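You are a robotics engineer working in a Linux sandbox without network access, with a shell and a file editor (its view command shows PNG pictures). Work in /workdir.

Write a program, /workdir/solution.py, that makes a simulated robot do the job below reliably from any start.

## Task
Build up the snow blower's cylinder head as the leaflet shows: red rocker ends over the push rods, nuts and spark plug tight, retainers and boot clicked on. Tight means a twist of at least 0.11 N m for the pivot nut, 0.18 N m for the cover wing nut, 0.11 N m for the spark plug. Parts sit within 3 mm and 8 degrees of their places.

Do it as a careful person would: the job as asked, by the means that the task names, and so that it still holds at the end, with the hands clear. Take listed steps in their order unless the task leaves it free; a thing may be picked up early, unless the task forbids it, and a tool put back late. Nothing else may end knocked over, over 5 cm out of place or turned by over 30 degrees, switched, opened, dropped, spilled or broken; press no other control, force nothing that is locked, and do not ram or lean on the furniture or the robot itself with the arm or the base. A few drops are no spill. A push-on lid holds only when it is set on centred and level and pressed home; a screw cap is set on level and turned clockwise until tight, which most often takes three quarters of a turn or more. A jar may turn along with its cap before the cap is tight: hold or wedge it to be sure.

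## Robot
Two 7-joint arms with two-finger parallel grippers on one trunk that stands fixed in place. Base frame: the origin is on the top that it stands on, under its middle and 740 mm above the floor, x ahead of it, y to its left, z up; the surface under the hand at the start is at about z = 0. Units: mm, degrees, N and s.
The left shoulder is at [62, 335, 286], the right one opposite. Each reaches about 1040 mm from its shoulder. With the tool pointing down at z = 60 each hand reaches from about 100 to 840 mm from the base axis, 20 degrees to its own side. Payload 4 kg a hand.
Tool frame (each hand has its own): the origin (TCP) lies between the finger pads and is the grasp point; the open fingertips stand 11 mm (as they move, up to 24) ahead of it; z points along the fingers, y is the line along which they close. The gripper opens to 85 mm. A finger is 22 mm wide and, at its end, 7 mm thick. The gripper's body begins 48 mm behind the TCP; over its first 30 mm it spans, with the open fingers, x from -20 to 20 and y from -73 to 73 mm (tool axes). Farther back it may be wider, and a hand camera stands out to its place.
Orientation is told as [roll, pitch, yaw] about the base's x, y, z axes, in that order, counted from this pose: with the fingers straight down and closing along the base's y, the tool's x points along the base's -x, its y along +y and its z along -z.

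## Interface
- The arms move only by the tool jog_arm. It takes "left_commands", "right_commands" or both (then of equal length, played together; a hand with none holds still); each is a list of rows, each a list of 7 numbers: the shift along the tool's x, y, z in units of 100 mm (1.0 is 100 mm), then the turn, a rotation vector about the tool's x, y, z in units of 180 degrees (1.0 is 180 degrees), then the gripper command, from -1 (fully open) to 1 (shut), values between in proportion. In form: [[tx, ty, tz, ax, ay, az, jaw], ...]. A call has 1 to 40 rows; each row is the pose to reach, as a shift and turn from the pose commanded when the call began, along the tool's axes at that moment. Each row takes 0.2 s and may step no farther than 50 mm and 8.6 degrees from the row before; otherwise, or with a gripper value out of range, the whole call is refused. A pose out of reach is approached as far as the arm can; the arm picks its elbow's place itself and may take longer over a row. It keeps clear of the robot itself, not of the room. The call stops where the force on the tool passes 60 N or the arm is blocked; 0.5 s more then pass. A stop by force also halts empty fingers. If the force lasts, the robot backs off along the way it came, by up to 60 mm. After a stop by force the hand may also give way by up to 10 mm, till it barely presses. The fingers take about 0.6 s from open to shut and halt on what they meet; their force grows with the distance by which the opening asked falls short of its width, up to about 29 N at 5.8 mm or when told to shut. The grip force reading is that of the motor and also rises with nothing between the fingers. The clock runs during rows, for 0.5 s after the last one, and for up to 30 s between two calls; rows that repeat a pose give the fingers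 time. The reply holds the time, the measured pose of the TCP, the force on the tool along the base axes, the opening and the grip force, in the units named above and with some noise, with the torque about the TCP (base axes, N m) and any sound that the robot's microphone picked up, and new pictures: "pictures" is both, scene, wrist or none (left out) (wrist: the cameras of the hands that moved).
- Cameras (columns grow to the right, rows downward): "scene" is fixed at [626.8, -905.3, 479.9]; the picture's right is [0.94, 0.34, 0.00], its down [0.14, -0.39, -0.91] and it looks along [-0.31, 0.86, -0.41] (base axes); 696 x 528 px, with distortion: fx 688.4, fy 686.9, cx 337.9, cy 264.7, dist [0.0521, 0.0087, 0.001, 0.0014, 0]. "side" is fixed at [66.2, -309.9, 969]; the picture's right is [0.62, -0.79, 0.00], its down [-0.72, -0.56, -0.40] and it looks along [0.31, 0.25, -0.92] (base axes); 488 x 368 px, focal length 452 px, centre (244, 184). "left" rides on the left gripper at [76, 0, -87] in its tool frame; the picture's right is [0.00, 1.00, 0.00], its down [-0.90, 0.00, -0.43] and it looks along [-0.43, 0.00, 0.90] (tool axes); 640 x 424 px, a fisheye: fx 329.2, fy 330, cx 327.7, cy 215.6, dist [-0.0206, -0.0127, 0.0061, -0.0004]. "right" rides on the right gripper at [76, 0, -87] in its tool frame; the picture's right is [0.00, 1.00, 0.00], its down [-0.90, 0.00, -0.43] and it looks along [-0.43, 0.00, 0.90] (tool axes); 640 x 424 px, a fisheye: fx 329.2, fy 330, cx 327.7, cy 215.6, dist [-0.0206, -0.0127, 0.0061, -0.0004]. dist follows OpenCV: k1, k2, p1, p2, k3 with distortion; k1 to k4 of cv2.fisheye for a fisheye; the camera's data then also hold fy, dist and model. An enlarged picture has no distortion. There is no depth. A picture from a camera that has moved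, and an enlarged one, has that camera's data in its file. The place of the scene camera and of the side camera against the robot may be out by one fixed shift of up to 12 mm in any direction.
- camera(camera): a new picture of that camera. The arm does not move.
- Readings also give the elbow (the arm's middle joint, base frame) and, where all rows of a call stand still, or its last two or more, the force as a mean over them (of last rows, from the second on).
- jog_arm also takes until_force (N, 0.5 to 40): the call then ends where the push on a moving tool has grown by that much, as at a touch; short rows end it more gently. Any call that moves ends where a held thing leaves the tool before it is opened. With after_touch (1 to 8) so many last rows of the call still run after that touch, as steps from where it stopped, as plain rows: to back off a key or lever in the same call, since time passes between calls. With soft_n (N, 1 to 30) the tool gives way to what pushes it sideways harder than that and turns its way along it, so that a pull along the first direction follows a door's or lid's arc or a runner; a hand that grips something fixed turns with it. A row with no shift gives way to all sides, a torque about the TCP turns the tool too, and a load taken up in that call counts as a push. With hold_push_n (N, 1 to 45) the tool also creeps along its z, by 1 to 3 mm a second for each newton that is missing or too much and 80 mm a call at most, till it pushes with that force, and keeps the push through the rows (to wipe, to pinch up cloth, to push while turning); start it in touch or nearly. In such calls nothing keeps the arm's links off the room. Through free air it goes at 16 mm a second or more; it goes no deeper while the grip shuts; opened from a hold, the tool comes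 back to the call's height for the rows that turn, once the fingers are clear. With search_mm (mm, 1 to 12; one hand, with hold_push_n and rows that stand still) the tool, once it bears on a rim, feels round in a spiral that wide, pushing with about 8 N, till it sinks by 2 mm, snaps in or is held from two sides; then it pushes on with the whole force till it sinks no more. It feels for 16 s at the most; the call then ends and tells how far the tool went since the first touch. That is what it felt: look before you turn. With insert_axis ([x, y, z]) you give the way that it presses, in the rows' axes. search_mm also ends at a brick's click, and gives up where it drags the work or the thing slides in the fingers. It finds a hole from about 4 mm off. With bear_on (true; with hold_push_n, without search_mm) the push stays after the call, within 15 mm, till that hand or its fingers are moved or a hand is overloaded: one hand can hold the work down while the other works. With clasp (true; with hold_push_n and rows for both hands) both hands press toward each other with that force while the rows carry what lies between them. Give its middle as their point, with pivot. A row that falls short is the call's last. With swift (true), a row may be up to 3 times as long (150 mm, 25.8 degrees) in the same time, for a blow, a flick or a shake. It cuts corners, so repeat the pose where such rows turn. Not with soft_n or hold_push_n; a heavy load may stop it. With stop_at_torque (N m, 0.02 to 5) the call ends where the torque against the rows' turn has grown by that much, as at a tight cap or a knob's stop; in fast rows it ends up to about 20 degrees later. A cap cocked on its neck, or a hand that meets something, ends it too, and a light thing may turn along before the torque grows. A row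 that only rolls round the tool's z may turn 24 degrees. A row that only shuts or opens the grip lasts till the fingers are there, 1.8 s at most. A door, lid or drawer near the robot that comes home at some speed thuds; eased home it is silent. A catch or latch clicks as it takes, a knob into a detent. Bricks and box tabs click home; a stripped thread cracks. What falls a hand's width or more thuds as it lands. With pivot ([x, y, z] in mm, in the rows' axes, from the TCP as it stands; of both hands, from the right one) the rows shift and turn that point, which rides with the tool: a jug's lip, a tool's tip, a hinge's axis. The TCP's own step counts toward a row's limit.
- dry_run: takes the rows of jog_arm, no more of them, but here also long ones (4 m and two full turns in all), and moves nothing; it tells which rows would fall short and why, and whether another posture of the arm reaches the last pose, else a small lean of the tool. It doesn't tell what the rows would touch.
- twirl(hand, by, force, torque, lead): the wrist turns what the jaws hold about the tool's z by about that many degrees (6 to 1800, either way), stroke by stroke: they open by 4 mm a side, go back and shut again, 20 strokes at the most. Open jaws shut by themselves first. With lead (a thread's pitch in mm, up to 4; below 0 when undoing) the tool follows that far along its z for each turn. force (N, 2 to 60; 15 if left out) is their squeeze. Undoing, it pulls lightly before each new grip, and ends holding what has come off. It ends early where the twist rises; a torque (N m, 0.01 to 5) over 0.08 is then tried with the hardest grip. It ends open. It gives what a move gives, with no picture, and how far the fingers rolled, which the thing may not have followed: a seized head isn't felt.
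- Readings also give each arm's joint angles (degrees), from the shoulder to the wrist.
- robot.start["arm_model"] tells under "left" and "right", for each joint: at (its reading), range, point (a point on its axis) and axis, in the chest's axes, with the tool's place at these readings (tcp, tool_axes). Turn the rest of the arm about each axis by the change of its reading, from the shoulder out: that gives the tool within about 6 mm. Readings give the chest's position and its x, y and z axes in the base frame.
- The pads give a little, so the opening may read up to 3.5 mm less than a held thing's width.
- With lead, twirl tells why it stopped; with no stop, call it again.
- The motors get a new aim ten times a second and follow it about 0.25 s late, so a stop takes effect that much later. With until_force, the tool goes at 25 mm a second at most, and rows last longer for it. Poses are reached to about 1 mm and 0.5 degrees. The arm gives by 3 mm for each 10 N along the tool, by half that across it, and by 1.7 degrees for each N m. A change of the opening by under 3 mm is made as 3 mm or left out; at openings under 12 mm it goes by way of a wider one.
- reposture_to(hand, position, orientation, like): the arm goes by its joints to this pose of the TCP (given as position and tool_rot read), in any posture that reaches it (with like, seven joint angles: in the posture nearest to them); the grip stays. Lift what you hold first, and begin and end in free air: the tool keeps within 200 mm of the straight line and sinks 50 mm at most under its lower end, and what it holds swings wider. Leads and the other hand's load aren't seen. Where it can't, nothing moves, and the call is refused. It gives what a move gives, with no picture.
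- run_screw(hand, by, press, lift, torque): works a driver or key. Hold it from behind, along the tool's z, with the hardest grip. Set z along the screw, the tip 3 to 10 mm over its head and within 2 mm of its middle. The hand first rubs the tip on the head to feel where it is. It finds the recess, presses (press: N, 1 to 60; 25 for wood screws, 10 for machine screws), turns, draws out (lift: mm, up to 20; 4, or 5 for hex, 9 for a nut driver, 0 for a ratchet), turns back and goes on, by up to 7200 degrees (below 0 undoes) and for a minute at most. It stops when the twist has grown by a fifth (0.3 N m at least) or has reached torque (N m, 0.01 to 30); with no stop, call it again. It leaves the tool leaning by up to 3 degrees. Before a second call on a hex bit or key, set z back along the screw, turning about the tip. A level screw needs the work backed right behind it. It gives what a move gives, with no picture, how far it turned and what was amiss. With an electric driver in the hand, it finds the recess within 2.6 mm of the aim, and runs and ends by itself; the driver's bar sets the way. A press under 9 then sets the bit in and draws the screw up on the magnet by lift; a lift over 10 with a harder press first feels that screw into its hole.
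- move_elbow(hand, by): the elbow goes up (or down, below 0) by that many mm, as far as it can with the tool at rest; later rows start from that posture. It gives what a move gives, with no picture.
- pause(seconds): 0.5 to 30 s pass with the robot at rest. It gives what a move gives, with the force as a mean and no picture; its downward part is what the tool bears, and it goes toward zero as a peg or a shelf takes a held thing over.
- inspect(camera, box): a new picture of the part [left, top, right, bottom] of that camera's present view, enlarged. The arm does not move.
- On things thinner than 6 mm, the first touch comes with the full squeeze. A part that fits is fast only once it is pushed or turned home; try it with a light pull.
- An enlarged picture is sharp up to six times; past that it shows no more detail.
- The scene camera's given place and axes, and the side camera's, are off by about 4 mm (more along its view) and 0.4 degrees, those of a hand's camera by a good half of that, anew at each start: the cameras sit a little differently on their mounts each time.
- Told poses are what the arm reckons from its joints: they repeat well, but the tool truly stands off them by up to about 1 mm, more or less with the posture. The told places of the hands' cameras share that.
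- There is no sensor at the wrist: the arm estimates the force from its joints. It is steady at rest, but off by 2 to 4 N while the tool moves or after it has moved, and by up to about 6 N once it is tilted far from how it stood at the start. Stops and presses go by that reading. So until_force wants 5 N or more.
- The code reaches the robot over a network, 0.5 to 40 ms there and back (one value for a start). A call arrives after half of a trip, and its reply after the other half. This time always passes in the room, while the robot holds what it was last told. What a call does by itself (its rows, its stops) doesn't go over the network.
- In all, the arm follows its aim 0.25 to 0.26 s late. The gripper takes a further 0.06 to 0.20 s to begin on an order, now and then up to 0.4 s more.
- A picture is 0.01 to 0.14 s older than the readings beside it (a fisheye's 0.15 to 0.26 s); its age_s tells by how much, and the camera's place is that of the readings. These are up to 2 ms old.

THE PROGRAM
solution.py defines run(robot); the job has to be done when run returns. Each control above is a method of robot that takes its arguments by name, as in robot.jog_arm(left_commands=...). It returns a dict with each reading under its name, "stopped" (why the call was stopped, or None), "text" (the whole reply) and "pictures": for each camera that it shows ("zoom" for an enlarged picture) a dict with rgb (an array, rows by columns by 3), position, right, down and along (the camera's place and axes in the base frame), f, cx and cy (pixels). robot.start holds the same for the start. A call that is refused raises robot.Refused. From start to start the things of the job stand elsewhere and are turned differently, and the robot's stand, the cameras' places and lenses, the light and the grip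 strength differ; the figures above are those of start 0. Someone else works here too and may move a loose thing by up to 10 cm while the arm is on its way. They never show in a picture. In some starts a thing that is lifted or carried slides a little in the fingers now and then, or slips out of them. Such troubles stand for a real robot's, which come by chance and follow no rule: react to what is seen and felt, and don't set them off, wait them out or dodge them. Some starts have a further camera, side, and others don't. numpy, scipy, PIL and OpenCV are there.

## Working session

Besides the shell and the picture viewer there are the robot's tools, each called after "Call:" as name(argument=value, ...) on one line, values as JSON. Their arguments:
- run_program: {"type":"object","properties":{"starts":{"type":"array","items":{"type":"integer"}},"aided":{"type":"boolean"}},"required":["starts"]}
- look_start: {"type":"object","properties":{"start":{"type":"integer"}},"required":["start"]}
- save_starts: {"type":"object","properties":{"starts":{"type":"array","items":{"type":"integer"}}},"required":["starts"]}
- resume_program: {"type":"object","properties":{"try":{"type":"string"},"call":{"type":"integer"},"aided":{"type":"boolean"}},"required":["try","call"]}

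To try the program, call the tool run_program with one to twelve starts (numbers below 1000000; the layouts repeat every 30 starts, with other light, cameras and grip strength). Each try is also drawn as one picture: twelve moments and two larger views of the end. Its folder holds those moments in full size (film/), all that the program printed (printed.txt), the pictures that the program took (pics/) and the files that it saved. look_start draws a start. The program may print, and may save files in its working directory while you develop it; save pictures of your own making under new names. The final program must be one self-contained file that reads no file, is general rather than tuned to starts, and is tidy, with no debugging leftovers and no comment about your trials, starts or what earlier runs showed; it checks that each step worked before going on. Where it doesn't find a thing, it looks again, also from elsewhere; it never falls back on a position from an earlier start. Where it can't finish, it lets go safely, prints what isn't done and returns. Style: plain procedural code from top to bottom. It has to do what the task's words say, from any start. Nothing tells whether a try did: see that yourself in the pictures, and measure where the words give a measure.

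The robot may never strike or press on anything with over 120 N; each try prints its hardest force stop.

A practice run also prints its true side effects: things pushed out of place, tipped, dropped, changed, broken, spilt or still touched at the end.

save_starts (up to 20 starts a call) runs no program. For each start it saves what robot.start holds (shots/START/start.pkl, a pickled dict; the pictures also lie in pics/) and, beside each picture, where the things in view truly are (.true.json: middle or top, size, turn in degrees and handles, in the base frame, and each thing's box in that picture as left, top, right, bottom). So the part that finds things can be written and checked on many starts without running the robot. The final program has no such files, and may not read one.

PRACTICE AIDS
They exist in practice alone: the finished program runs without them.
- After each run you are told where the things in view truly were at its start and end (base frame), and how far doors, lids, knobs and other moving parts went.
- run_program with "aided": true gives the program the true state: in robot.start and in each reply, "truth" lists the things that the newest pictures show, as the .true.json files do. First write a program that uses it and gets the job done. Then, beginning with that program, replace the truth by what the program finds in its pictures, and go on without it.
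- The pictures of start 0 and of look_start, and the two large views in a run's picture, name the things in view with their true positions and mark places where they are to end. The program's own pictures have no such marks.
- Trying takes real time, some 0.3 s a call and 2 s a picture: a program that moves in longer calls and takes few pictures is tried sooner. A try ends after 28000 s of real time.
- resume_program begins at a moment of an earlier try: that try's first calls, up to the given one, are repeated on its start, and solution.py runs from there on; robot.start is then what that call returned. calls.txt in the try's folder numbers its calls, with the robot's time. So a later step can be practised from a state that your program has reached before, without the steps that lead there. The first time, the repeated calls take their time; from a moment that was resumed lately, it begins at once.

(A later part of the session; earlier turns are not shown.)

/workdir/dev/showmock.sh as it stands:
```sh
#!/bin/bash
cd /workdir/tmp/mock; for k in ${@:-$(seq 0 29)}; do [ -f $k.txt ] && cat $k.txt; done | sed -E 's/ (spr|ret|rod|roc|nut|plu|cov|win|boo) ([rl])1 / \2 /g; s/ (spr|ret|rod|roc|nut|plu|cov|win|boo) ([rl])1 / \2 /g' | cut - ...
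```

Call:
run_program(starts=[121,125,126,127,128,131,132,135,138,142,146,149])

```text
start 121: the program ran to its end; ended at 1689 s after 957 calls; force stops 0; side effects: none; picture: runs/025_start121/film.png
truly, at the start (base frame, mm): cylinder head middle [358.0, -238.0, 72.0], turned -49.0 degrees; valve spring middle [128.0, -129.0, 11.0], turned -43.0 degrees; push rod middle [187.0, 39.0, 45.0], turned -45.0 degrees; rocker arm middle [271.0, 16.0, 7.0], turned -17.0 degrees; valve spring middle [209.0, -107.0, 23.0], turned 65.0 degrees; push rod middle [301.0, -74.0, 45.0], turned -45.0 degrees; rocker arm middle [270.0, -101.0, 19.0], turned -121.0 degrees; valve cover middle [506.0, -517.0, 49.0], turned -81.0 degrees; spring retainer middle [117.0, -31.0, 16.0], turned 73.0 degrees; pivot nut middle [123.0, 28.0, 8.0], turned -137.0 degrees; spring retainer middle [66.0, -42.0, 10.0], turned -125.0 degrees; pivot nut middle [213.0, -23.0, 19.0], turned -40.0 degrees; cover wing nut middle [432.0, -409.0, 21.0], turned 81.0 degrees; spark plug middle [594.0, -309.0, 9.0], turned 35.0 degrees; plug boot middle [477.0, -355.0, 22.0], turned -41.0 degrees; leaflet middle [637.0, -139.0, 133.0], turned -45.0 degrees
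truly, at the end (base frame, mm): cylinder head middle [358.0, -238.0, 72.0], turned -49.0 degrees; valve spring middle [304.0, -222.0, 63.0], turned 111.0 degrees; push rod middle [380.0, -219.0, 53.0], turned -119.0 degrees; rocker arm middle [326.0, -202.0, 93.0], turned -49.0 degrees; valve spring middle [335.0, -257.0, 63.0], turned 100.0 degrees; push rod middle [349.0, -183.0, 53.0], turned -105.0 degrees; rocker arm middle [359.0, -238.0, 93.0], turned -49.0 degrees; valve cover middle [343.0, -220.0, 92.0], turned -49.0 degrees; spring retainer middle [335.0, -258.0, 78.0], turned 6.0 degrees; pivot nut middle [326.0, -202.0, 104.0], turned -168.0 degrees; spring retainer middle [304.0, -222.0, 78.0], turned -15.0 degrees; pivot nut middle [358.0, -238.0, 104.0], turned -177.0 degrees; cover wing nut middle [342.0, -220.0, 140.0], turned 71.0 degrees; spark plug middle [402.0, -287.0, 74.0], turned 14.0 degrees; plug boot middle [402.0, -287.0, 94.0], turned -90.0 degrees; parts board middle [541.0, -400.0, 12.0], turned -45.0 degrees
The cylinder head is built up.
real 3007 cpu 135 views 201 troubles 2

start 125: the program ran to its end; ended at 626 s after 220 calls; force stops 0; side effects: none; picture: runs/025_start125/film.png
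truly, at the start (base frame, mm): cylinder head middle [354.0, -170.0, 72.0], turned -45.0 degrees; valve spring middle [116.0, -42.0, 11.0], turned 138.0 degrees; push rod middle [187.0, 110.0, 45.0], turned -45.0 degrees; rocker arm middle [201.0, 48.0, 19.0], turned -45.0 degrees; valve spring middle [154.0, -100.0, 10.0], turned 139.0 degrees; push rod middle [301.0, -4.0, 45.0], turned -45.0 degrees; rocker arm middle [239.0, 10.0, 19.0], turned -45.0 degrees; valve cover middle [579.0, -382.0, 52.0], turned -56.0 degrees; spring retainer middle [101.0, 23.0, 16.0], turned -45.0 degrees; pivot nut middle [257.0, 90.0, 7.0], turned 87.0 degrees; spring retainer middle [214.0, -90.0, 16.0], turned -45.0 degrees; pivot nut middle [257.0, -47.0, 19.0], turned -45.0 degrees; cover wing nut middle [463.0, -359.0, 21.0], turned 121.0 degrees; spark plug middle [438.0, -288.0, 22.0], turned 77.0 degrees; plug boot middle [482.0, -426.0, 20.0], turned -137.0 degrees; leaflet middle [675.0, -109.0, 133.0], turned -50.0 degrees
truly, at the end (base frame, mm): cylinder head middle [354.0, -170.0, 72.0], turned -45.0 degrees; valve spring middle [299.0, -157.0, 63.0], turned 47.0 degrees; push rod middle [187.0, 110.0, 45.0], turned -45.0 degrees; rocker arm middle [201.0, 48.0, 19.0], turned -45.0 degrees; valve spring middle [333.0, -191.0, 63.0], turned -62.0 degrees; push rod middle [301.0, -4.0, 45.0], turned -45.0 degrees; rocker arm middle [239.0, 10.0, 19.0], turned -45.0 degrees; valve cover middle [579.0, -382.0, 52.0], turned -56.0 degrees; spring retainer middle [330.0, -168.0, 56.0], turned 80.0 degrees; pivot nut middle [257.0, 90.0, 7.0], turned 87.0 degrees; spring retainer middle [332.0, -191.0, 78.0], turned -49.0 degrees; pivot nut middle [257.0, -47.0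, 19.0], turned -45.0 degrees; cover wing nut middle [463.0, -359.0, 21.0], turned 121.0 degrees; spark plug middle [438.0, -288.0, 22.0], turned 77.0 degrees; plug boot middle [482.0, -426.0, 20.0], turned -137.0 degrees; parts board middle [552.0, -342.0, 12.0], turned -56.0 degrees
Not finished: there is no way to grasp the retainer. Still to be fitted: retainer, rod, rod, rocker, rocker, nut, nut, plug, cover, wing nut, boot.
real 1372 cpu 327 views 69 troubles 8

start 126: the program ran to its end; ended at 1961 s after 1062 calls; force stops 0; side effects: none; picture: runs/025_start126/film.png
truly, at the start (base frame, mm): cylinder head middle [331.0, -349.0, 72.0], turned -115.0 degrees; valve spring middle [184.0, -257.0, 11.0], turned -151.0 degrees; push rod middle [187.0, -32.0, 45.0], turned -45.0 degrees; rocker arm middle [201.0, -93.0, 19.0], turned -45.0 degrees; valve spring middle [124.0, -208.0, 11.0], turned -69.0 degrees; push rod middle [301.0, -145.0, 45.0], turned -45.0 degrees; rocker arm middle [239.0, -131.0, 19.0], turned -45.0 degrees; valve cover middle [574.0, -539.0, 52.0], turned -148.0 degrees; spring retainer middle [79.0, -143.0, 10.0], turned 154.0 degrees; pivot nut middle [262.0, -188.0, 19.0], turned 154.0 degrees; spring retainer middle [214.0, -231.0, 16.0], turned -45.0 degrees; pivot nut middle [246.0, -29.0, 8.0], turned -46.0 degrees; cover wing nut middle [503.0, -474.0, 21.0], turned -161.0 degrees; spark plug middle [593.0, -379.0, 15.0], turned 45.0 degrees; plug boot middle [493.0, -422.0, 32.0], turned -45.0 degrees; parts board middle [541.0, -470.0, 12.0], turned -45.0 degrees
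truly, at the end (base frame, mm): cylinder head middle [331.0, -349.0, 72.0], turned -115.0 degrees; valve spring middle [324.0, -293.0, 63.0], turned 107.0 degrees; push rod middle [358.0, -362.0, 53.0], turned -135.0 degrees; rocker arm middle [332.0, -349.0, 93.0], turned -115.0 degrees; valve spring middle [304.0, -336.0, 63.0], turned -123.0 degrees; push rod middle [379.0, -319.0, 53.0], turned -121.0 degrees; rocker arm middle [352.0, -306.0, 93.0], turned -118.0 degrees; valve cover middle [342.0, -327.0, 92.0], turned -115.0 degrees; spring retainer middle [324.0, -293.0, 78.0], turned 109.0 degrees; pivot nut middle [331.0, -349.0, 104.0], turned -176.0 degrees; spring retainer middle [304.0, -336.0, 78.0], turned -143.0 degrees; pivot nut middle [351.0, -306.0, 104.0], turned -39.0 degrees; cover wing nut middle [341.0, -327.0, 140.0], turned -119.0 degrees; spark plug middle [303.0, -409.0, 74.0], turned -55.0 degrees; plug boot middle [303.0, -409.0, 94.0], turned -60.0 degrees; parts board middle [541.0, -470.0, 12.0], turned -45.0 degrees
The cylinder head is built up.
real 3660 cpu 223 views 207 troubles 3

start 127: the program ran to its end; ended at 1609 s after 875 calls; force stops 0; side effects: none; picture: runs/025_start127/film.png
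truly, at the start (base frame, mm): cylinder head middle [353.0, -203.0, 72.0], turned -129.0 degrees; valve spring middle [139.0, -14.0, 23.0], turned -45.0 degrees; push rod middle [187.0, 110.0, 45.0], turned -45.0 degrees; rocker arm middle [201.0, 48.0, 19.0], turned -45.0 degrees; valve spring middle [133.0, -80.0, 10.0], turned 139.0 degrees; push rod middle [301.0, -4.0, 45.0], turned -45.0 degrees; rocker arm middle [239.0, 10.0, 19.0], turned -45.0 degrees; valve cover middle [559.0, -402.0, 52.0], turned 62.0 degrees; spring retainer middle [95.0, 12.0, 16.0], turned -161.0 degrees; pivot nut middle [176.0, 139.0, 7.0], turned 41.0 degrees; spring retainer middle [116.0, 51.0, 16.0], turned 85.0 degrees; pivot nut middle [166.0, 67.0, 19.0], turned 175.0 degrees; cover wing nut middle [460.0, -345.0, 21.0], turned 0.0 degrees; spark plug middle [553.0, -268.0, 22.0], turned -11.0 degrees; plug boot middle [516.0, -296.0, 22.0], turned -176.0 degrees; parts board middle [541.0, -329.0, 12.0], turned -45.0 degrees
truly, at the end (base frame, mm): cylinder head middle [353.0, -202.0, 72.0], turned -129.0 degrees; valve spring middle [330.0, -184.0, 63.0], turned 161.0 degrees; push rod middle [377.0, -221.0, 53.0], turned -156.0 degrees; rocker arm middle [384.0, -165.0, 93.0], turned -130.0 degrees; valve spring middle [360.0, -146.0, 63.0], turned -40.0 degrees; push rod middle [407.0, -184.0, 53.0], turned -126.0 degrees; rocker arm middle [354.0, -203.0, 93.0], turned -130.0 degrees; valve cover middle [368.0, -184.0, 92.0], turned 51.0 degrees; spring retainer middle [360.0, -146.0, 78.0], turned -53.0 degrees; pivot nut middle [353.0, -202.0, 104.0], turned -51.0 degrees; spring retainer middle [330.0, -183.0, 78.0], turned 22.0 degrees; pivot nut middle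 [383.0, -165.0, 104.0], turned 129.0 degrees; cover wing nut middle [368.0, -184.0, 140.0], turned -107.0 degrees; spark plug middle [312.0, -254.0, 74.0], turned -38.0 degrees; plug boot middle [312.0, -254.0, 94.0], turned 65.0 degrees; parts board middle [541.0, -329.0, 12.0], turned -45.0 degrees
The cylinder head is built up.
real 2879 cpu 134 views 190 troubles 2

start 128: the program ran to its end; ended at 1737 s after 937 calls; force stops 1, the hardest at 60 N; side effects: none; picture: runs/025_start128/film.png
truly, at the start (base frame, mm): cylinder head middle [317.0, -76.0, 72.0], turned -108.0 degrees; valve spring middle [68.0, 57.0, 23.0], turned -45.0 degrees; push rod middle [117.0, 180.0, 45.0], turned -45.0 degrees; rocker arm middle [182.0, 16.0, 19.0], turned -134.0 degrees; valve spring middle [106.0, 18.0, 23.0], turned -45.0 degrees; push rod middle [230.0, 67.0, 45.0], turned -45.0 degrees; rocker arm middle [165.0, 113.0, 19.0], turned -27.0 degrees; valve cover middle [525.0, -305.0, 52.0], turned -52.0 degrees; spring retainer middle [1.0, 83.0, 11.0], turned 68.0 degrees; pivot nut middle [235.0, 121.0, 8.0], turned -46.0 degrees; spring retainer middle [38.0, 165.0, 4.0], turned -58.0 degrees; pivot nut middle [199.0, 60.0, 19.0], turned -45.0 degrees; cover wing nut middle [441.0, -248.0, 21.0], turned 126.0 degrees; spark plug middle [553.0, -208.0, 22.0], turned 92.0 degrees; plug boot middle [432.0, -316.0, 22.0], turned 171.0 degrees; parts board middle [496.0, -267.0, 12.0], turned -52.0 degrees
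truly, at the end (base frame, mm): cylinder head middle [317.0, -75.0, 72.0], turned -108.0 degrees; valve spring middle [304.0, -21.0, 63.0], turned 14.0 degrees; push rod middle [345.0, -85.0, 53.0], turned -95.0 degrees; rocker arm middle [318.0, -76.0, 93.0], turned -110.0 degrees; valve spring middle [290.0, -66.0, 63.0], turned -62.0 degrees; push rod middle [362.0, -39.0, 53.0], turned -110.0 degrees; rocker arm middle [334.0, -30.0, 93.0], turned -109.0 degrees; valve cover middle [325.0, -52.0, 92.0], turned 72.0 degrees; spring retainer middle [304.0, -20.0, 78.0], turned 140.0 degrees; pivot nut middle [333.0, -30.0, 104.0], turned -24.0 degrees; spring retainer middle [289.0, -66.0, 78.0], turned 128.0 degrees; pivot nut middle [317.0, -75.0, 104.0], turned -15.0 degrees; cover wing nut middle [325.0, -53.0, 140.0], turned 96.0 degrees; spark plug middle [296.0, -138.0, 74.0], turned 26.0 degrees; plug boot middle [296.0, -138.0, 94.0], turned -163.0 degrees; parts board middle [496.0, -267.0, 12.0], turned -52.0 degrees
The cylinder head is built up.
real 3109 cpu 147 views 205 troubles 1

start 131: the program ran to its end; ended at 1500 s after 832 calls; force stops 0; side effects: none; picture: runs/025_start131/film.png
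truly, at the start (base frame, mm): cylinder head middle [400.0, -129.0, 72.0], turned 138.0 degrees; valve spring middle [100.0, -37.0, 11.0], turned -168.0 degrees; push rod middle [187.0, 110.0, 45.0], turned -45.0 degrees; rocker arm middle [201.0, 48.0, 19.0], turned -45.0 degrees; valve spring middle [156.0, -47.0, 23.0], turned -2.0 degrees; push rod middle [301.0, -4.0, 45.0], turned -45.0 degrees; rocker arm middle [291.0, 78.0, 7.0], turned -80.0 degrees; valve cover middle [589.0, -368.0, 52.0], turned -39.0 degrees; spring retainer middle [101.0, 23.0, 16.0], turned -45.0 degrees; pivot nut middle [144.0, 66.0, 19.0], turned -45.0 degrees; spring retainer middle [214.0, -90.0, 16.0], turned -45.0 degrees; pivot nut middle [257.0, -47.0, 19.0], turned -45.0 degrees; cover wing nut middle [481.0, -364.0, 21.0], turned -43.0 degrees; spark plug middle [577.0, -250.0, 19.0], turned 58.0 degrees; plug boot middle [503.0, -320.0, 22.0], turned -74.0 degrees; parts board middle [552.0, -338.0, 12.0], turned -39.0 degrees
truly, at the end (base frame, mm): cylinder head middle [401.0, -130.0, 72.0], turned 138.0 degrees; valve spring middle [457.0, -139.0, 63.0], turned 93.0 degrees; push rod middle [381.0, -151.0, 53.0], turned -104.0 degrees; rocker arm middle [400.0, -130.0, 93.0], turned 136.0 degrees; valve spring middle [421.0, -107.0, 63.0], turned 118.0 degrees; push rod middle [417.0, -184.0, 53.0], turned -47.0 degrees; rocker arm middle [436.0, -162.0, 93.0], turned 137.0 degrees; valve cover middle [419.0, -146.0, 92.0], turned -42.0 degrees; spring retainer middle [456.0, -140.0, 78.0], turned -23.0 degrees; pivot nut middle [436.0, -162.0, 104.0], turned -122.0 degrees; spring retainer middle [421.0, -107.0, 78.0], turned -27.0 degrees; pivot nut middle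 [401.0, -130.0, 104.0], turned -141.0 degrees; cover wing nut middle [419.0, -146.0, 140.0], turned -91.0 degrees; spark plug middle [352.0, -85.0, 74.0], turned -42.0 degrees; plug boot middle [352.0, -85.0, 94.0], turned -146.0 degrees; parts board middle [552.0, -338.0, 12.0], turned -39.0 degrees
The cylinder head is built up.
real 2737 cpu 122 views 188 troubles 1

start 132: the program ran to its end; ended at 1560 s after 862 calls; force stops 0; side effects: none; picture: runs/025_start132/film.png
truly, at the start (base frame, mm): cylinder head middle [368.0, -151.0, 72.0], turned 64.0 degrees; valve spring middle [169.0, -69.0, 23.0], turned 24.0 degrees; push rod middle [187.0, 110.0, 45.0], turned -45.0 degrees; rocker arm middle [236.0, 52.0, 19.0], turned 108.0 degrees; valve spring middle [213.0, -32.0, 23.0], turned -142.0 degrees; push rod middle [301.0, -4.0, 45.0], turned -45.0 degrees; rocker arm middle [276.0, 26.0, 19.0], turned -44.0 degrees; valve cover middle [537.0, -404.0, 52.0], turned -148.0 degrees; spring retainer middle [89.0, -5.0, 11.0], turned 72.0 degrees; pivot nut middle [203.0, 84.0, 19.0], turned -125.0 degrees; spring retainer middle [214.0, -90.0, 16.0], turned -45.0 degrees; pivot nut middle [166.0, 50.0, 19.0], turned 29.0 degrees; cover wing nut middle [513.0, -284.0, 21.0], turned 26.0 degrees; spark plug middle [543.0, -193.0, 9.0], turned -44.0 degrees; plug boot middle [441.0, -368.0, 17.0], turned -94.0 degrees; parts board middle [202.0, 11.0, 16.0], turned -45.0 degrees
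truly, at the end (base frame, mm): cylinder head middle [368.0, -151.0, 72.0], turned 64.0 degrees; valve spring middle [375.0, -207.0, 63.0], turned -72.0 degrees; push rod middle [341.0, -138.0, 53.0], turned -154.0 degrees; rocker arm middle [368.0, -151.0, 93.0], turned 64.0 degrees; valve spring middle [395.0, -164.0, 63.0], turned 156.0 degrees; push rod middle [321.0, -182.0, 53.0], turned -67.0 degrees; rocker arm middle [347.0, -194.0, 93.0], turned 63.0 degrees; valve cover middle [358.0, -173.0, 92.0], turned -116.0 degrees; spring retainer middle [374.0, -207.0, 78.0], turned 4.0 degrees; pivot nut middle [347.0, -194.0, 104.0], turned 155.0 degrees; spring retainer middle [395.0, -164.0, 78.0], turned -73.0 degrees; pivot nut middle [368.0, -151.0, 104.0], turned -94.0 degrees; cover wing nut middle [358.0, -173.0, 140.0], turned 6.0 degrees; spark plug middle [397.0, -92.0, 74.0], turned -55.0 degrees; plug boot middle [397.0, -92.0, 94.0], turned 9.0 degrees; parts board middle [541.0, -329.0, 12.0], turned -45.0 degrees
The cylinder head is built up.
real 2876 cpu 121 views 192 troubles 2

start 135: the program ran to its end; ended at 1837 s after 1022 calls; force stops 0; side effects: none; picture: runs/025_start135/film.png
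truly, at the start (base frame, mm): cylinder head middle [368.0, -225.0, 72.0], turned 118.0 degrees; valve spring middle [247.0, -121.0, 23.0], turned -76.0 degrees; push rod middle [187.0, 39.0, 45.0], turned -45.0 degrees; rocker arm middle [187.0, -21.0, 19.0], turned -62.0 degrees; valve spring middle [105.0, -100.0, 11.0], turned 40.0 degrees; push rod middle [301.0, -74.0, 45.0], turned -45.0 degrees; rocker arm middle [274.0, 19.0, 7.0], turned -94.0 degrees; valve cover middle [562.0, -460.0, 52.0], turned 141.0 degrees; spring retainer middle [206.0, 67.0, 10.0], turned 64.0 degrees; pivot nut middle [114.0, -35.0, 19.0], turned 31.0 degrees; spring retainer middle [214.0, -161.0, 16.0], turned -45.0 degrees; pivot nut middle [56.0, -38.0, 8.0], turned -127.0 degrees; cover wing nut middle [431.0, -421.0, 9.0], turned -40.0 degrees; spark plug middle [664.0, -392.0, 15.0], turned 59.0 degrees; plug boot middle [510.0, -351.0, 22.0], turned 151.0 degrees; parts board middle [541.0, -400.0, 12.0], turned -45.0 degrees
truly, at the end (base frame, mm): cylinder head middle [368.0, -226.0, 72.0], turned 118.0 degrees; valve spring middle [395.0, -212.0, 63.0], turned -72.0 degrees; push rod middle [341.0, -240.0, 53.0], turned -11.0 degrees; rocker arm middle [391.0, -268.0, 93.0], turned 115.0 degrees; valve spring middle [416.0, -254.0, 63.0], turned 163.0 degrees; push rod middle [364.0, -283.0, 53.0], turned 169.0 degrees; rocker arm middle [368.0, -225.0, 93.0], turned 117.0 degrees; valve cover middle [379.0, -248.0, 92.0], turned 118.0 degrees; spring retainer middle [417.0, -254.0, 78.0], turned 168.0 degrees; pivot nut middle [368.0, -226.0, 104.0], turned -175.0 degrees; spring retainer middle [394.0, -212.0, 78.0], turned -144.0 degrees; pivot nut middle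 [390.0, -268.0, 104.0], turned 50.0 degrees; cover wing nut middle [379.0, -247.0, 140.0], turned -110.0 degrees; spark plug middle [337.0, -167.0, 74.0], turned 29.0 degrees; plug boot middle [337.0, -167.0, 94.0], turned 120.0 degrees; parts board middle [541.0, -399.0, 12.0], turned -45.0 degrees
The cylinder head is built up.
real 3322 cpu 133 views 203 troubles 5

start 138: the program ran to its end; ended at 1875 s after 992 calls; force stops 0; side effects: none; picture: runs/025_start138/film.png
truly, at the start (base frame, mm): cylinder head middle [396.0, -263.0, 72.0], turned 137.0 degrees; valve spring middle [99.0, -174.0, 11.0], turned 139.0 degrees; push rod middle [187.0, -32.0, 45.0], turned -45.0 degrees; rocker arm middle [201.0, -93.0, 19.0], turned -45.0 degrees; valve spring middle [156.0, -192.0, 23.0], turned 169.0 degrees; push rod middle [301.0, -145.0, 45.0], turned -45.0 degrees; rocker arm middle [231.0, -124.0, 19.0], turned -73.0 degrees; valve cover middle [584.0, -515.0, 52.0], turned -49.0 degrees; spring retainer middle [101.0, -118.0, 16.0], turned -45.0 degrees; pivot nut middle [141.0, -108.0, 19.0], turned 30.0 degrees; spring retainer middle [214.0, -231.0, 16.0], turned -45.0 degrees; pivot nut middle [242.0, -212.0, 19.0], turned 140.0 degrees; cover wing nut middle [513.0, -561.0, 21.0], turned -52.0 degrees; spark plug middle [465.0, -423.0, 22.0], turned -106.0 degrees; plug boot middle [428.0, -515.0, 10.0], turned -155.0 degrees; parts board middle [553.0, -479.0, 12.0], turned -49.0 degrees
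truly, at the end (base frame, mm): cylinder head middle [397.0, -263.0, 72.0], turned 137.0 degrees; valve spring middle [417.0, -242.0, 63.0], turned -179.0 degrees; push rod middle [377.0, -284.0, 53.0], turned -75.0 degrees; rocker arm middle [396.0, -263.0, 93.0], turned 135.0 degrees; valve spring middle [453.0, -274.0, 63.0], turned 149.0 degrees; push rod middle [411.0, -318.0, 53.0], turned -31.0 degrees; rocker arm middle [432.0, -296.0, 93.0], turned 136.0 degrees; valve cover middle [414.0, -279.0, 92.0], turned -43.0 degrees; spring retainer middle [452.0, -274.0, 78.0], turned 136.0 degrees; pivot nut middle [432.0, -296.0, 104.0], turned -78.0 degrees; spring retainer middle [417.0, -241.0, 78.0], turned -41.0 degrees; pivot nut middle [397.0, -263.0, 104.0], turned 160.0 degrees; cover wing nut middle [414.0, -279.0, 140.0], turned -130.0 degrees; spark plug middle [349.0, -218.0, 74.0], turned -117.0 degrees; plug boot middle [349.0, -218.0, 94.0], turned 41.0 degrees; parts board middle [553.0, -479.0, 12.0], turned -49.0 degrees
The cylinder head is built up.
real 3785 cpu 306 views 204 troubles 4

start 142: the program ran to its end; ended at 1784 s after 959 calls; force stops 0; side effects: none; picture: runs/025_start142/film.png
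truly, at the start (base frame, mm): cylinder head middle [385.0, -305.0, 72.0], turned 29.0 degrees; valve spring middle [139.0, -156.0, 23.0], turned -45.0 degrees; push rod middle [187.0, -32.0, 45.0], turned -45.0 degrees; rocker arm middle [61.0, -119.0, 7.0], turned -146.0 degrees; valve spring middle [140.0, -214.0, 11.0], turned 162.0 degrees; push rod middle [301.0, -145.0, 45.0], turned -45.0 degrees; rocker arm middle [197.0, -87.0, 19.0], turned -50.0 degrees; valve cover middle [601.0, -511.0, 52.0], turned 89.0 degrees; spring retainer middle [146.0, -71.0, 16.0], turned 110.0 degrees; pivot nut middle [284.0, -79.0, 8.0], turned -40.0 degrees; spring retainer middle [334.0, -131.0, 10.0], turned -143.0 degrees; pivot nut middle [232.0, -117.0, 19.0], turned 3.0 degrees; cover wing nut middle [507.0, -432.0, 21.0], turned 65.0 degrees; spark plug middle [544.0, -597.0, 22.0], turned -150.0 degrees; plug boot middle [496.0, -562.0, 16.0], turned -106.0 degrees; parts board middle [541.0, -470.0, 12.0], turned -45.0 degrees
truly, at the end (base frame, mm): cylinder head middle [385.0, -306.0, 72.0], turned 29.0 degrees; valve spring middle [400.0, -332.0, 63.0], turned 112.0 degrees; push rod middle [371.0, -280.0, 53.0], turned -149.0 degrees; rocker arm middle [385.0, -307.0, 93.0], turned 28.0 degrees; valve spring middle [358.0, -355.0, 63.0], turned 43.0 degrees; push rod middle [329.0, -303.0, 53.0], turned -128.0 degrees; rocker arm middle [344.0, -329.0, 93.0], turned 28.0 degrees; valve cover middle [364.0, -317.0, 92.0], turned 29.0 degrees; spring retainer middle [399.0, -332.0, 78.0], turned 6.0 degrees; pivot nut middle [343.0, -329.0, 104.0], turned -64.0 degrees; spring retainer middle [357.0, -355.0, 78.0], turned -167.0 degrees; pivot nut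 middle [385.0, -306.0, 104.0], turned -37.0 degrees; cover wing nut middle [364.0, -317.0, 140.0], turned 42.0 degrees; spark plug middle [443.0, -274.0, 74.0], turned -87.0 degrees; plug boot middle [443.0, -274.0, 94.0], turned -94.0 degrees; parts board middle [541.0, -470.0, 12.0], turned -45.0 degrees
The cylinder head is built up.
real 3649 cpu 337 views 200 troubles 0

start 146: the program ran to its end; ended at 1773 s after 988 calls; force stops 0; side effects: none; picture: runs/025_start146/film.png
truly, at the start (base frame, mm): cylinder head middle [358.0, -173.0, 72.0], turned 39.0 degrees; valve spring middle [231.0, -36.0, 23.0], turned 89.0 degrees; push rod middle [187.0, 110.0, 45.0], turned -45.0 degrees; rocker arm middle [201.0, 48.0, 19.0], turned -45.0 degrees; valve spring middle [124.0, -57.0, 11.0], turned 149.0 degrees; push rod middle [301.0, -4.0, 45.0], turned -45.0 degrees; rocker arm middle [305.0, 46.0, 15.0], turned 127.0 degrees; valve cover middle [557.0, -359.0, 52.0], turned 129.0 degrees; spring retainer middle [80.0, -20.0, 4.0], turned 30.0 degrees; pivot nut middle [163.0, 74.0, 19.0], turned -177.0 degrees; spring retainer middle [236.0, -104.0, 11.0], turned -7.0 degrees; pivot nut middle [313.0, -49.0, 8.0], turned 51.0 degrees; cover wing nut middle [424.0, -373.0, 9.0], turned 23.0 degrees; spark plug middle [468.0, -227.0, 11.0], turned 140.0 degrees; plug boot middle [496.0, -426.0, 15.0], turned -128.0 degrees; parts board middle [542.0, -323.0, 12.0], turned -46.0 degrees
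truly, at the end (base frame, mm): cylinder head middle [358.0, -174.0, 72.0], turned 38.0 degrees; valve spring middle [338.0, -227.0, 63.0], turned 177.0 degrees; push rod middle [340.0, -150.0, 53.0], turned -47.0 degrees; rocker arm middle [358.0, -174.0, 93.0], turned 38.0 degrees; valve spring middle [376.0, -198.0, 63.0], turned 94.0 degrees; push rod middle [302.0, -180.0, 53.0], turned -33.0 degrees; rocker arm middle [320.0, -204.0, 93.0], turned 38.0 degrees; valve cover middle [339.0, -188.0, 92.0], turned -142.0 degrees; spring retainer middle [376.0, -197.0, 78.0], turned -84.0 degrees; pivot nut middle [358.0, -174.0, 104.0], turned 97.0 degrees; spring retainer middle [339.0, -227.0, 78.0], turned -89.0 degrees; pivot nut middle [320.0, -204.0, 104.0], turned 65.0 degrees; cover wing nut middle [339.0, -189.0, 140.0], turned 82.0 degrees; spark plug middle [409.0, -133.0, 74.0], turned 8.0 degrees; plug boot middle [409.0, -133.0, 94.0], turned -126.0 degrees; parts board middle [542.0, -323.0, 12.0], turned -46.0 degrees
The cylinder head is built up.
real 3267 cpu 148 views 214 troubles 2

start 149: the program ran to its end; ended at 1551 s after 844 calls; force stops 0; side effects: none; picture: runs/025_start149/film.png
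truly, at the start (base frame, mm): cylinder head middle [354.0, -170.0, 72.0], turned -45.0 degrees; valve spring middle [211.0, -11.0, 23.0], turned 81.0 degrees; push rod middle [187.0, 110.0, 45.0], turned -45.0 degrees; rocker arm middle [243.0, 50.0, 19.0], turned 173.0 degrees; valve spring middle [125.0, -28.0, 23.0], turned 103.0 degrees; push rod middle [301.0, -4.0, 45.0], turned -45.0 degrees; rocker arm middle [196.0, -112.0, 17.0], turned -86.0 degrees; valve cover middle [585.0, -369.0, 52.0], turned -43.0 degrees; spring retainer middle [169.0, 90.0, 16.0], turned -43.0 degrees; pivot nut middle [128.0, 25.0, 19.0], turned 153.0 degrees; spring retainer middle [329.0, -20.0, 4.0], turned 47.0 degrees; pivot nut middle [264.0, -31.0, 19.0], turned 174.0 degrees; cover wing nut middle [478.0, -306.0, 21.0], turned -105.0 degrees; spark plug middle [533.0, -218.0, 22.0], turned -9.0 degrees; plug boot middle [440.0, -467.0, 10.0], turned -128.0 degrees; parts board middle [550.0, -337.0, 12.0], turned -43.0 degrees
truly, at the end (base frame, mm): cylinder head middle [353.0, -169.0, 72.0], turned -45.0 degrees; valve spring middle [299.0, -156.0, 63.0], turned -38.0 degrees; push rod middle [375.0, -147.0, 53.0], turned -104.0 degrees; rocker arm middle [320.0, -134.0, 93.0], turned -47.0 degrees; valve spring middle [332.0, -189.0, 63.0], turned 135.0 degrees; push rod middle [341.0, -114.0, 53.0], turned -58.0 degrees; rocker arm middle [354.0, -169.0, 93.0], turned -46.0 degrees; valve cover middle [337.0, -151.0, 92.0], turned -45.0 degrees; spring retainer middle [332.0, -190.0, 78.0], turned -56.0 degrees; pivot nut middle [353.0, -169.0, 104.0], turned 112.0 degrees; spring retainer middle [298.0, -156.0, 78.0], turned 111.0 degrees; pivot nut middle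 [320.0, -135.0, 104.0], turned -145.0 degrees; cover wing nut middle [336.0, -152.0, 140.0], turned -101.0 degrees; spark plug middle [400.0, -216.0, 74.0], turned -93.0 degrees; plug boot middle [400.0, -216.0, 94.0], turned 24.0 degrees; parts board middle [550.0, -337.0, 12.0], turned -43.0 degrees
The cylinder head is built up.
real 2878 cpu 125 views 180 troubles 1
```

```bash
cd /workdir; for r in runs/025_*; do echo "== $r"; grep -E "TROUBLE|SHUNNED|SWING|leant|thud|left the tool|PUSH|=====STEP" $r/log.txt | awk '/=====STEP/{s=$2" "$3; next}{ if ($0 ~ /^#/) {n=split($0,a,"\\["); print "  ["s"] "$1" "$2" ... "substr(a[n],1,110)} else print "  ["s"] "substr($0,1,130)}'; done; dev/showmock.sh
```

```text
== runs/025_start121
  [3 retainer] #161 jog_arm ... 'stopped in row 3 (left hand): the held thing left the tool; the commanded pose is now the measured one']
  [3 retainer] TROUBLE the retainer did not click on
  [7 rocker] SWING right [ 146.   -9.   -5.  138.   40.   73. -124.] [127.  32. -66. 138.  41.  94. 172.]
  [7 rocker] TROUBLE there is no free way for the right hand
== runs/025_start125
  [3 retainer] #159 jog_arm ... 'heard: thud', 'stopped in row 9 (right hand): the held thing left the tool; the commanded pose is now the mea
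  [3 retainer] TROUBLE the right hand was stopped on its way
  [3 retainer] PUSH retainer 2 None
  [3 retainer] TROUBLE there is no way to grasp the retainer
  [3 retainer] PUSH retainer 2 None
  [3 retainer] TROUBLE there is no way to grasp the retainer
  [3 retainer] PUSH retainer 2 None
  [3 retainer] TROUBLE there is no way to grasp the retainer
  [3 retainer] PUSH retainer 2 None
  [3 retainer] TROUBLE there is no way to grasp the retainer
  [3 retainer] PUSH retainer 2 None
  [3 retainer] TROUBLE there is no way to grasp the retainer
  [3 retainer] PUSH retainer 2 None
  [3 retainer] TROUBLE there is no way to grasp the retainer
  [3 retainer] PUSH retainer 2 None
  [3 retainer] TROUBLE there is no way to grasp the retainer
== runs/025_start126
  [9 nut] #467 jog_arm ... 'stopped in row 4 (right hand): the held thing left the tool; the commanded pose is now the measured one']
  [9 nut] TROUBLE the nut was not picked up
  [9 nut] TROUBLE the nut is not seen where it should be under the hand
  [9 nut] TROUBLE the nut does not get tight
== runs/025_start127
  [12 wing] TROUBLE the wing nut is not seen where it should be under the hand
  [12 wing] TROUBLE the wing nut is not where it was seen
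== runs/025_start128
  [2 retainer] TROUBLE the retainer did not click on
== runs/025_start131
  [0 spring] TROUBLE the spring has slid too far in the fingers
== runs/025_start132
  [3 retainer] PUSH retainer 2 ('right', array([ 0.91, -0.  , -0.42, 92.67, -0.  , -1.  ,  0.  , 24.62, -0.42,  0.  , -0.91, 41.1 ]), array([ 92.
  [3 retainer] TROUBLE the retainer is not where it was seen
  [3 retainer] #150 jog_arm ... 'stopped in row 2 (right hand): the held thing left the tool; the commanded pose is now the measured one']
  [3 retainer] TROUBLE the retainer slipped out of the fingers
== runs/025_start135
  [6 rocker] TROUBLE the rocker is not seen where it should be under the hand
  [6 rocker] SWING right [  32.   17.    1.  137.   56.   67. -154.] [ 28.  26. -17. 145.  66.  75. 174.]
  [6 rocker] TROUBLE there is no free way for the right hand
  [7 rocker] TROUBLE the rocker is not where it was seen
  [9 nut] #485 jog_arm ... 'stopped in row 5 (left hand): the held thing left the tool; the commanded pose is now the measured one']
  [9 nut] TROUBLE the nut was not picked up
  [9 nut] TROUBLE the nut does not get tight
== runs/025_start138
  [9 nut] TROUBLE the nut was not picked up
  [9 nut] TROUBLE the nut is not where it was seen
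  [9 nut] #543 jog_arm ... 'heard: thud', 'stopped in row 12 (right hand): the held thing left the tool; the commanded pose is now the me
  [9 nut] TROUBLE the right hand was stopped on its way
  [10 plug] #701 jog_arm ... 'stopped in row 1 (right hand): the held thing left the tool; the commanded pose is now the measured one']
  [10 plug] TROUBLE the plug was not picked up
== runs/025_start142
  [13 boot] SWING right [-18.  10.   3. 132. 142.   9.  32.] [-42.  49.   0.  62. -41.  90. 120.]
== runs/025_start146
  [1 spring] TROUBLE the spring has slid too far in the fingers
  [2 retainer] TROUBLE the retainer did not click on
  [2 retainer] #241 jog_arm ... 'stopped in row 3 (right hand): the held thing left the tool; the commanded pose is now the measured one']
== runs/025_start149
  [11 cover] TROUBLE the cover is not on its seat
0  r l ret l2>l1 l l l l roc r2>l1 nut r1[84] nut r1[84] plu r2>r1[296] r win r1[296] boo r3>r2>r1 t 941 pics 160 unw 4 elbow 134 {}
1  l l l ret l2>l1>l3>r2>r1(16s)~ r r roc r2>r1 r nut r3>l2>l1[84] nut l1[84] plu r3>r2>r1[296] r win r1[296] boo r2>r1 t 1098 pics 186 unw 15 elbow 174 {}
2  r r r ret l1>l3>l2>r1~ r r r r nut r1[80] nut r1[84] plu r3>r2>r1[296] r win r1[296] boo r2>r1 t 965 pics 170 unw 8 elbow 170 {}
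3  r r r r r r r r nut r1[84] nut r2>r1[84] plu r3>l2>r1[296](25s) r win r1[296] boo r2>r1 t 901 pics 156 unw 8 elbow 164 {}
5  r spr l2>r1(27s) r r r r r r nut r1[84] nut r1[84] plu r2>r1[296] r win r1[296] boo r3>r2>r1(18s) t 894 pics 156 unw 8 elbow 144 {}
6  spr l2>r1(57s) l ret l2>r1>r3>r2>r1(41s)~ l rod r1(78s) r r r nut r1[84](19s) nut r2>r1[80] plu r3>r2>r1[296] r win r1[296] r t 1057 pics 178 unw 15 elbow 226 {'wall left arrive<drive<go<trav': 226}
7  r spr l2>l1 l l l l l l nut r1[80] nut r1[80] plu r3>r2>r1[296] r win r1[296] boo r3>l2>r1 t 959 pics 160 unw 5 elbow 167 {}
8  r r ret r2>l1>l3>l2>l1(19s)~ ret r1>r3>r2>l1(21s)~ r r r r nut l2>l1[84] nut l1[80] plu r3>l2>r1[296](202s) r win r1[296] boo r2>r1 t 1222 pics 196 unw 10 elbow 173 {}
9  r r r r r r r r nut r1[84] nut r1[84] plu r2>r1[296] r win r1[296] boo r3>r2>r1 t 827 pics 152 unw 3 elbow 25 {}
11  r r r r r r l roc r2>l1 nut l1[80] nut l1[84] plu r3>r2>r1[296] r win r1[296] boo r2>r1 t 950 pics 156 unw 10 elbow 159 {}
12  r r r ret NONE>R0>r2>r1>r3>r2>r1(29s)~ r r r r nut r1[84] nut r1[84] plu NONE>R0>r3>r2>r1[296] r win r1[296] boo r2>r1 t 993 pics 178 unw 9 elbow 26 {}
14  r spr r2>r1 r ret r2>r1>l3>l2>l1(26s)~ r r r r nut r1[84] nut r1[84] plu r3>r2>r1[296] r win r1[296] r t 1015 pics 174 unw 7 elbow 159 {}
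17  r spr r2>r1(25s) ret l1>l3>l2>r1~ r l l r r nut r1[84] nut r2>r1[84] plu r3>r2>r1[296] r win l1[296] boo l3>r2>r1 t 1159 pics 182 unw 19 elbow 62 {}
18  l spr l2>r1(37s) l ret l2>r1(54s) r r r r nut l1[84] nut l2>r1[80](17s) plu r2>r1[296] r win r1[296] boo r3>l2>r1 t 1010 pics 164 unw 8 elbow 180 {}
19  r l l ret l2>l1>l3>l2>l1(15s)~ l l l roc l2>l1 nut l1[84] nut l1[84] plu r2>r1[296] r win r2>r1[296] boo r2>r1 t 1018 pics 178 unw 14 elbow 197 {}
20  l l ret l2>l1 ret l2>r1>r3>r2>r1~ r r r r nut r1[80] nut r1[84] plu r3>r2>r1[296] r win r1[296] boo r3>l2>r1 t 1057 pics 182 unw 8 elbow 149 {}
worlds/22                                                                                                                                                          ^^^^^^^^^^^^^^^
AssertionError: (array([  65.17,   67.36,  114.4 ,    2.  , -113.57,  112.93,   -2.49]), [62.82647687118959, 66.98902528367003, 0.0636794015951132, 1.980047983072845, -0.004970461749640817, 109.93487713552298, -2.124143919953469])

23  r r ret l2>l1>l3>r2>r1(18s)~ ret r2>l1>l3>r2>r1~ r r r r nut r1[84] nut r1[84] plu r3>l2>r1[296] r win r2>r1[296] boo r2>r1 t 1171 pics 200 unw 11 elbow 174 {}
24  r spr r2>r1 r r r r r r nut r1[84] nut r3>l2>r1[84] plu r3>l2>r1[296] r win r1[296] boo r2>r1 t 986 pics 164 unw 9 elbow 172 {}
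25  r l l ret l2>l1>l3>l2>r1(15s)~ r r r r nut r1[80] nut r1[84] plu r2>r1[296] r win r1[296] boo r2>r1 t 966 pics 170 unw 2 elbow 164 {}
26  r r ret r2>l1>l3>r2>r1(15s)~ ret r2>r1 r r r r nut r1[84] nut r2>r1[80] plu r3>r2>r1[296] r win r1[296] boo r3>l2>r1 t 1118 pics 186 unw 10 elbow 155 {}
27  r r ret r2>l1>l3>l2>r1(24s)~ ret r1>r3>l2>l1~ l l l roc l2>l1 nut l1[80] nut l1[80] plu r3>r2>r1[296] r win r1[296] boo r2>r1 t 1152 pics 196 unw 6 elbow 169 {}
28  r l ret l2>r1>r3>r2>r1~ r r r roc r2>r1 roc r3>l2>l1 nut l1[84] nut l3>r2>r1[80] plu r3>r2>r1[296] r win r1[296] boo r2>r1 t 1137 pics 194 unw 9 elbow 192 {}
29  r r r ret r1>r3>r2>r1~ r r l l nut l1[84] nut l1[80] plu r3>r2>r1[296] r win r1[296] boo l2>r1 t 998 pics 170 unw 8 elbow 160 {}
```

View /workdir/runs/025_start125/film.png

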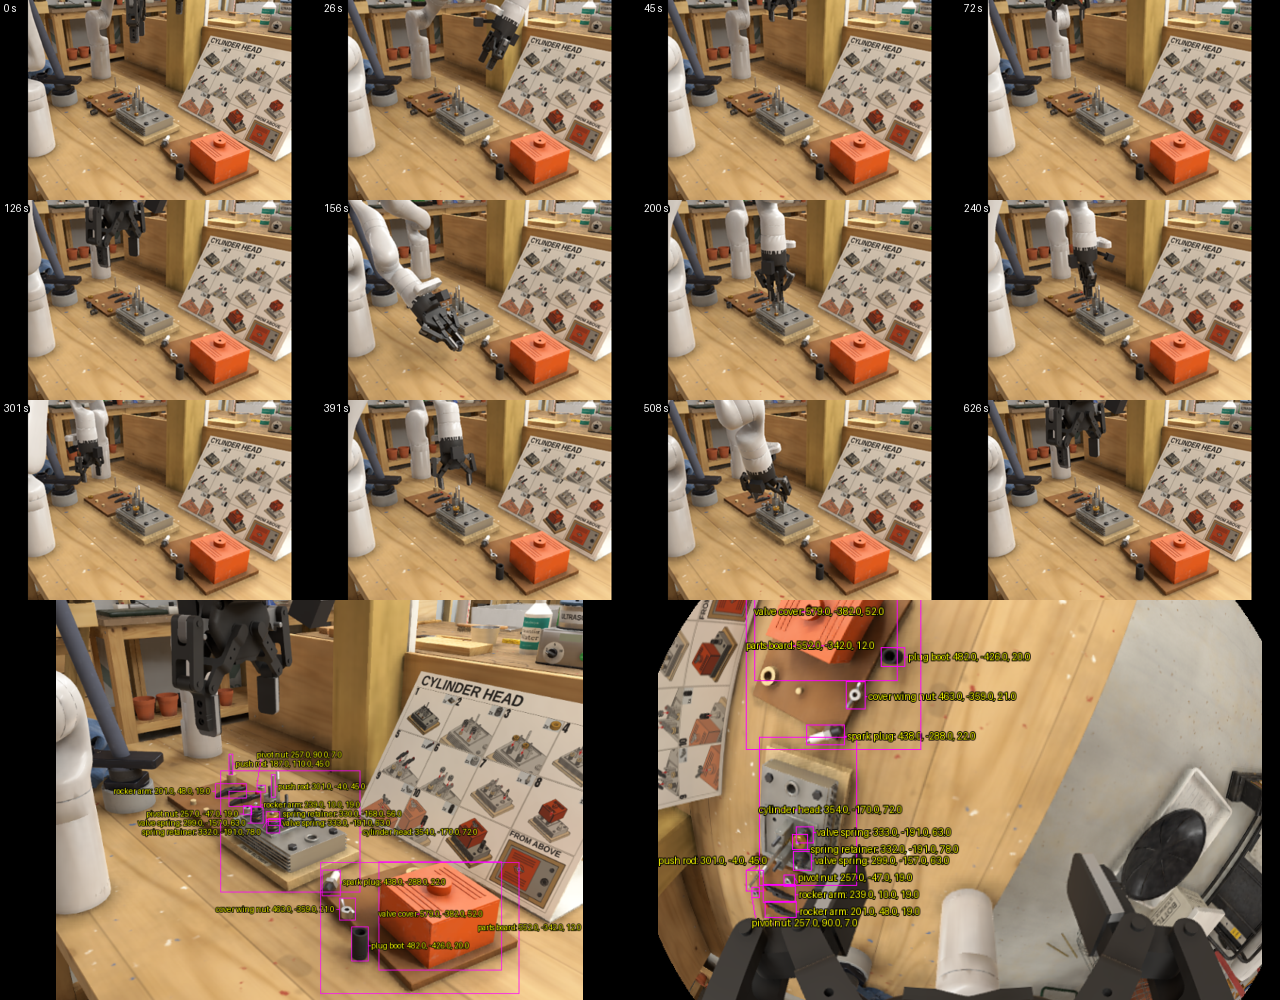

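```bash
cd /workdir; cat tmp/lg.sh; grep -n -B7 -A6 "force on the tool pass\|too large\|60 N" runs/025_start128/log.txt | cut -c1-330 | head -40; echo; grep -n "press" runs/025_*/log.txt | grep -v '#' | cut -c1-100 | awk -F: '{printf "%s %s | ", substr($1,15,3), $3} END{print ""}'
```

```text
#!/bin/bash
# compact log: only notes and calls with remarks
grep -v "inspect -> " $1/log.txt | awk '!/^#/ || /\[\x27/' | sed -E "s/ q \[[^]]*\]//; s/ T \[[^]]*\]//; s/ r \[[^]]*\]//" | cut -c1-${2:-230}
224-#108 jog_arm right {'right_commands': 7} t 186.3 p [288.4, -67.2, 136.2] r [0.1, -0.2, -168.3] F [0.0, 0.3, 0.9] T [-0.08, 0.1, 0.01] g 8.8 0.0 q [80, 23, 41, 120, -21, 44, -14] 
225-#109 jog_arm right {'right_commands': 1} t 187.0 p [288.4, -67.1, 136.4] r [0.0, -0.2, -168.3] F [0.0, 0.3, 0.9] T [-0.07, 0.11, 0.0] g 8.8 0.1 q [80, 23, 41, 120, -21, 44, -14] 
226-#110 jog_arm right {'right_commands': 3} t 188.1 p [289.1, -66.6, 112.2] r [0.0, 0.2, -168.3] F [0.0, -0.2, 1.3] T [-0.15, -0.07, 0.02] g 8.8 0.0 q [78, 26, 38, 122, -24, 40, -12] 
227-#111 jog_arm right {'right_commands': 10} t 190.6 p [288.1, -65.8, 105.9] r [0.0, 0.1, -167.8] F [-1.6, -2.3, 15.1] T [-0.19, 0.15, 0.0] g 8.8 0.8 q [77, 26, 37, 122, -25, 39, -10] 
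228-press 6 [-1.6 -2.3 15.1] False
229-#112 jog_arm right {'right_commands': 7} t 192.6 p [288.3, -65.7, 105.8] r [-0.2, 0.0, -168.3] F [-5.7, -3.5, 33.2] T [-0.3, 0.13, 0.04] g 8.8 0.1 q [77, 26, 37, 122, -25, 39, -11] 
230-press 8 [-5.7 -3.5 33.2] False
231:#113 jog_arm right {'right_commands': 9} t 194.8 p [288.5, -65.5, 105.9] r [-0.1, -0.1, -168.3] F [-0.8, -0.7, 4.2] T [-0.31, -0.15, -0.08] g 8.8 0.1 q [76, 26, 37, 122, -25, 39, -11] ['stopped in row 9 (right hand): the force on the tool passed its limit at 60 N (the readings are from after the stop); the commanded pose is 
232-press 10 [-0.8 -0.7  4.2] False
233-#114 jog_arm right {'right_commands': 3} t 195.9 p [288.9, -65.7, 138.4] r [-0.3, 0.1, -168.3] F [-0.8, -0.3, 0.2] T [-0.19, -0.11, -0.01] g 8.8 0.1 q [79, 22, 40, 120, -20, 44, -15] 
234-#115 jog_arm right {'right_commands': 1} t 197.2 p [288.9, -65.8, 138.2] r [-0.3, 0.0, -168.3] F [-0.5, -0.4, 0.1] T [-0.14, -0.06, 0.01] g 36.0 0.2 q [79, 22, 40, 120, -20, 44, -15] 
235-#116 inspect -> v040 2 retainer
236-head 0.6 [ 0.4  -0.21  0.    0.    0.   -0.16]
237-#117 inspect -> v041 2 retainer

121 press 6 [-0.5  3.2  9. ] False | 121 press 8 [-0.2  3.6 19.3] True | 121 press 6 [-2.1  3.3 11.3] False | 121 press 8 [-2.3  5.8 24.4] False | 121 press 10 [-4.1 10.3 40.6] False | 121 press 6 [ 1.   1.  11.2] False | 121 press 8 [-0.9  5.5 21.7] True | 121 press 6 [-3.6 -2.5 14.8] True | 125 press 6 [-2.4 -2.  17.4] True | 126 press 6 [-5.  -0.5 19.8] True | 126 press 6 [-1.9  4.6 10.1] False | 126 press 8 [-3.3  3.4 17. ] True | 126 press 6 [-2.9 -1.2 17.1] True | 127 press 6 [-5.9  0.9 16.6] True | 127 press 6 [-2.  -0.1 10.8] False | 127 press 8 [-4.8 -0.6 29.5] True | 127 press 6 [-5.5  3.6 16.3] True | 128 press 6 [-1.6 -2.3 15.1] False | 128 press 8 [-5.7 -3.5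 33.2] False | 128 press 10 [-0.8 -0.7  4.2] False | 128 press 6 [-2.9  3.8 14.7] False | 128 press 8 [-5.3  6.2 30.2] True | 128 press 6 [-0.4  3.7 15.5] False | 128 press 8 [-3.4  6.3 34.3] True | 128 press 6 [-0.5 -1.7 16.9] True | 131 press 6 [-1.9 -2.6 14. ] False | 131 press 8 [-5.4 -3.7 30.5] True | 131 press 6 [-1.9 -3.3 13.8] False | 131 press 8 [-4.8 -4.  29.7] True | 131 press 6 [-2.8 -3.  16.9] False | 131 press 8 [-4.1 -3.8 34.2] True | 132 press 6 [-2.7 -0.2 11.5] True | 132 press 6 [ 0.7  3.  10.2] False | 132 press 8 [-0.9  5.  20.6] True | 132 press 6 [-6.3 -2.3 13.8] False | 132 press 8 [-8.4 -3.2 30.7] True | 135 press 6 [-0.3  4.3  8.1] False | 135 press 8 [-1.   2.6 19.2] True | 135 press 6 [0.2 2.1 6.5] False | 135 press 8 [-1.7  4.1 17.5] True | 135 press 6 [-2.4 -1.9 17.2] True | 138 press 6 [-2.6 -0.2 10.8] False | 138 press 8 [-5.4  3.1 22.2] True | 138 press 6 [-2.7 -0.5 16.2] True | 138 press 6 [-3.  -2.6 16.3] True | 142 press 6 [-3.2 -1.4 15.4] True | 142 press 6 [-3.5  0.1 17.1] True | 142 press 6 [-2.  -1.9 15.7] False | 142 press 8 [-4.1 -3.  32.3] True | 146 press 6 [ 0.   1.2 10.9] False | 146 press 8 [-2.5  5.9 22.8] False | 146 press 10 [-4.1 10.8 37.3] False | 146 press 6 [-3.  -2.8 15.8] True | 146 press 6 [-0.5  3.1 11.1] False | 146 press 8 [-2.3  6.8 25.1] True | 146 press 6 [-3.8 -3.  16.1] False | 146 press 8 [-6.2 -5.5 36.3] True | 149 press 6 [-5.1  0.  16.1] True | 149 press 6 [-0.8 -1.6 15.3] True | 149 press 6 [-2.   0.2 15.4] False | 149 press 8 [-4.5  0.5 32.6] True | 
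```

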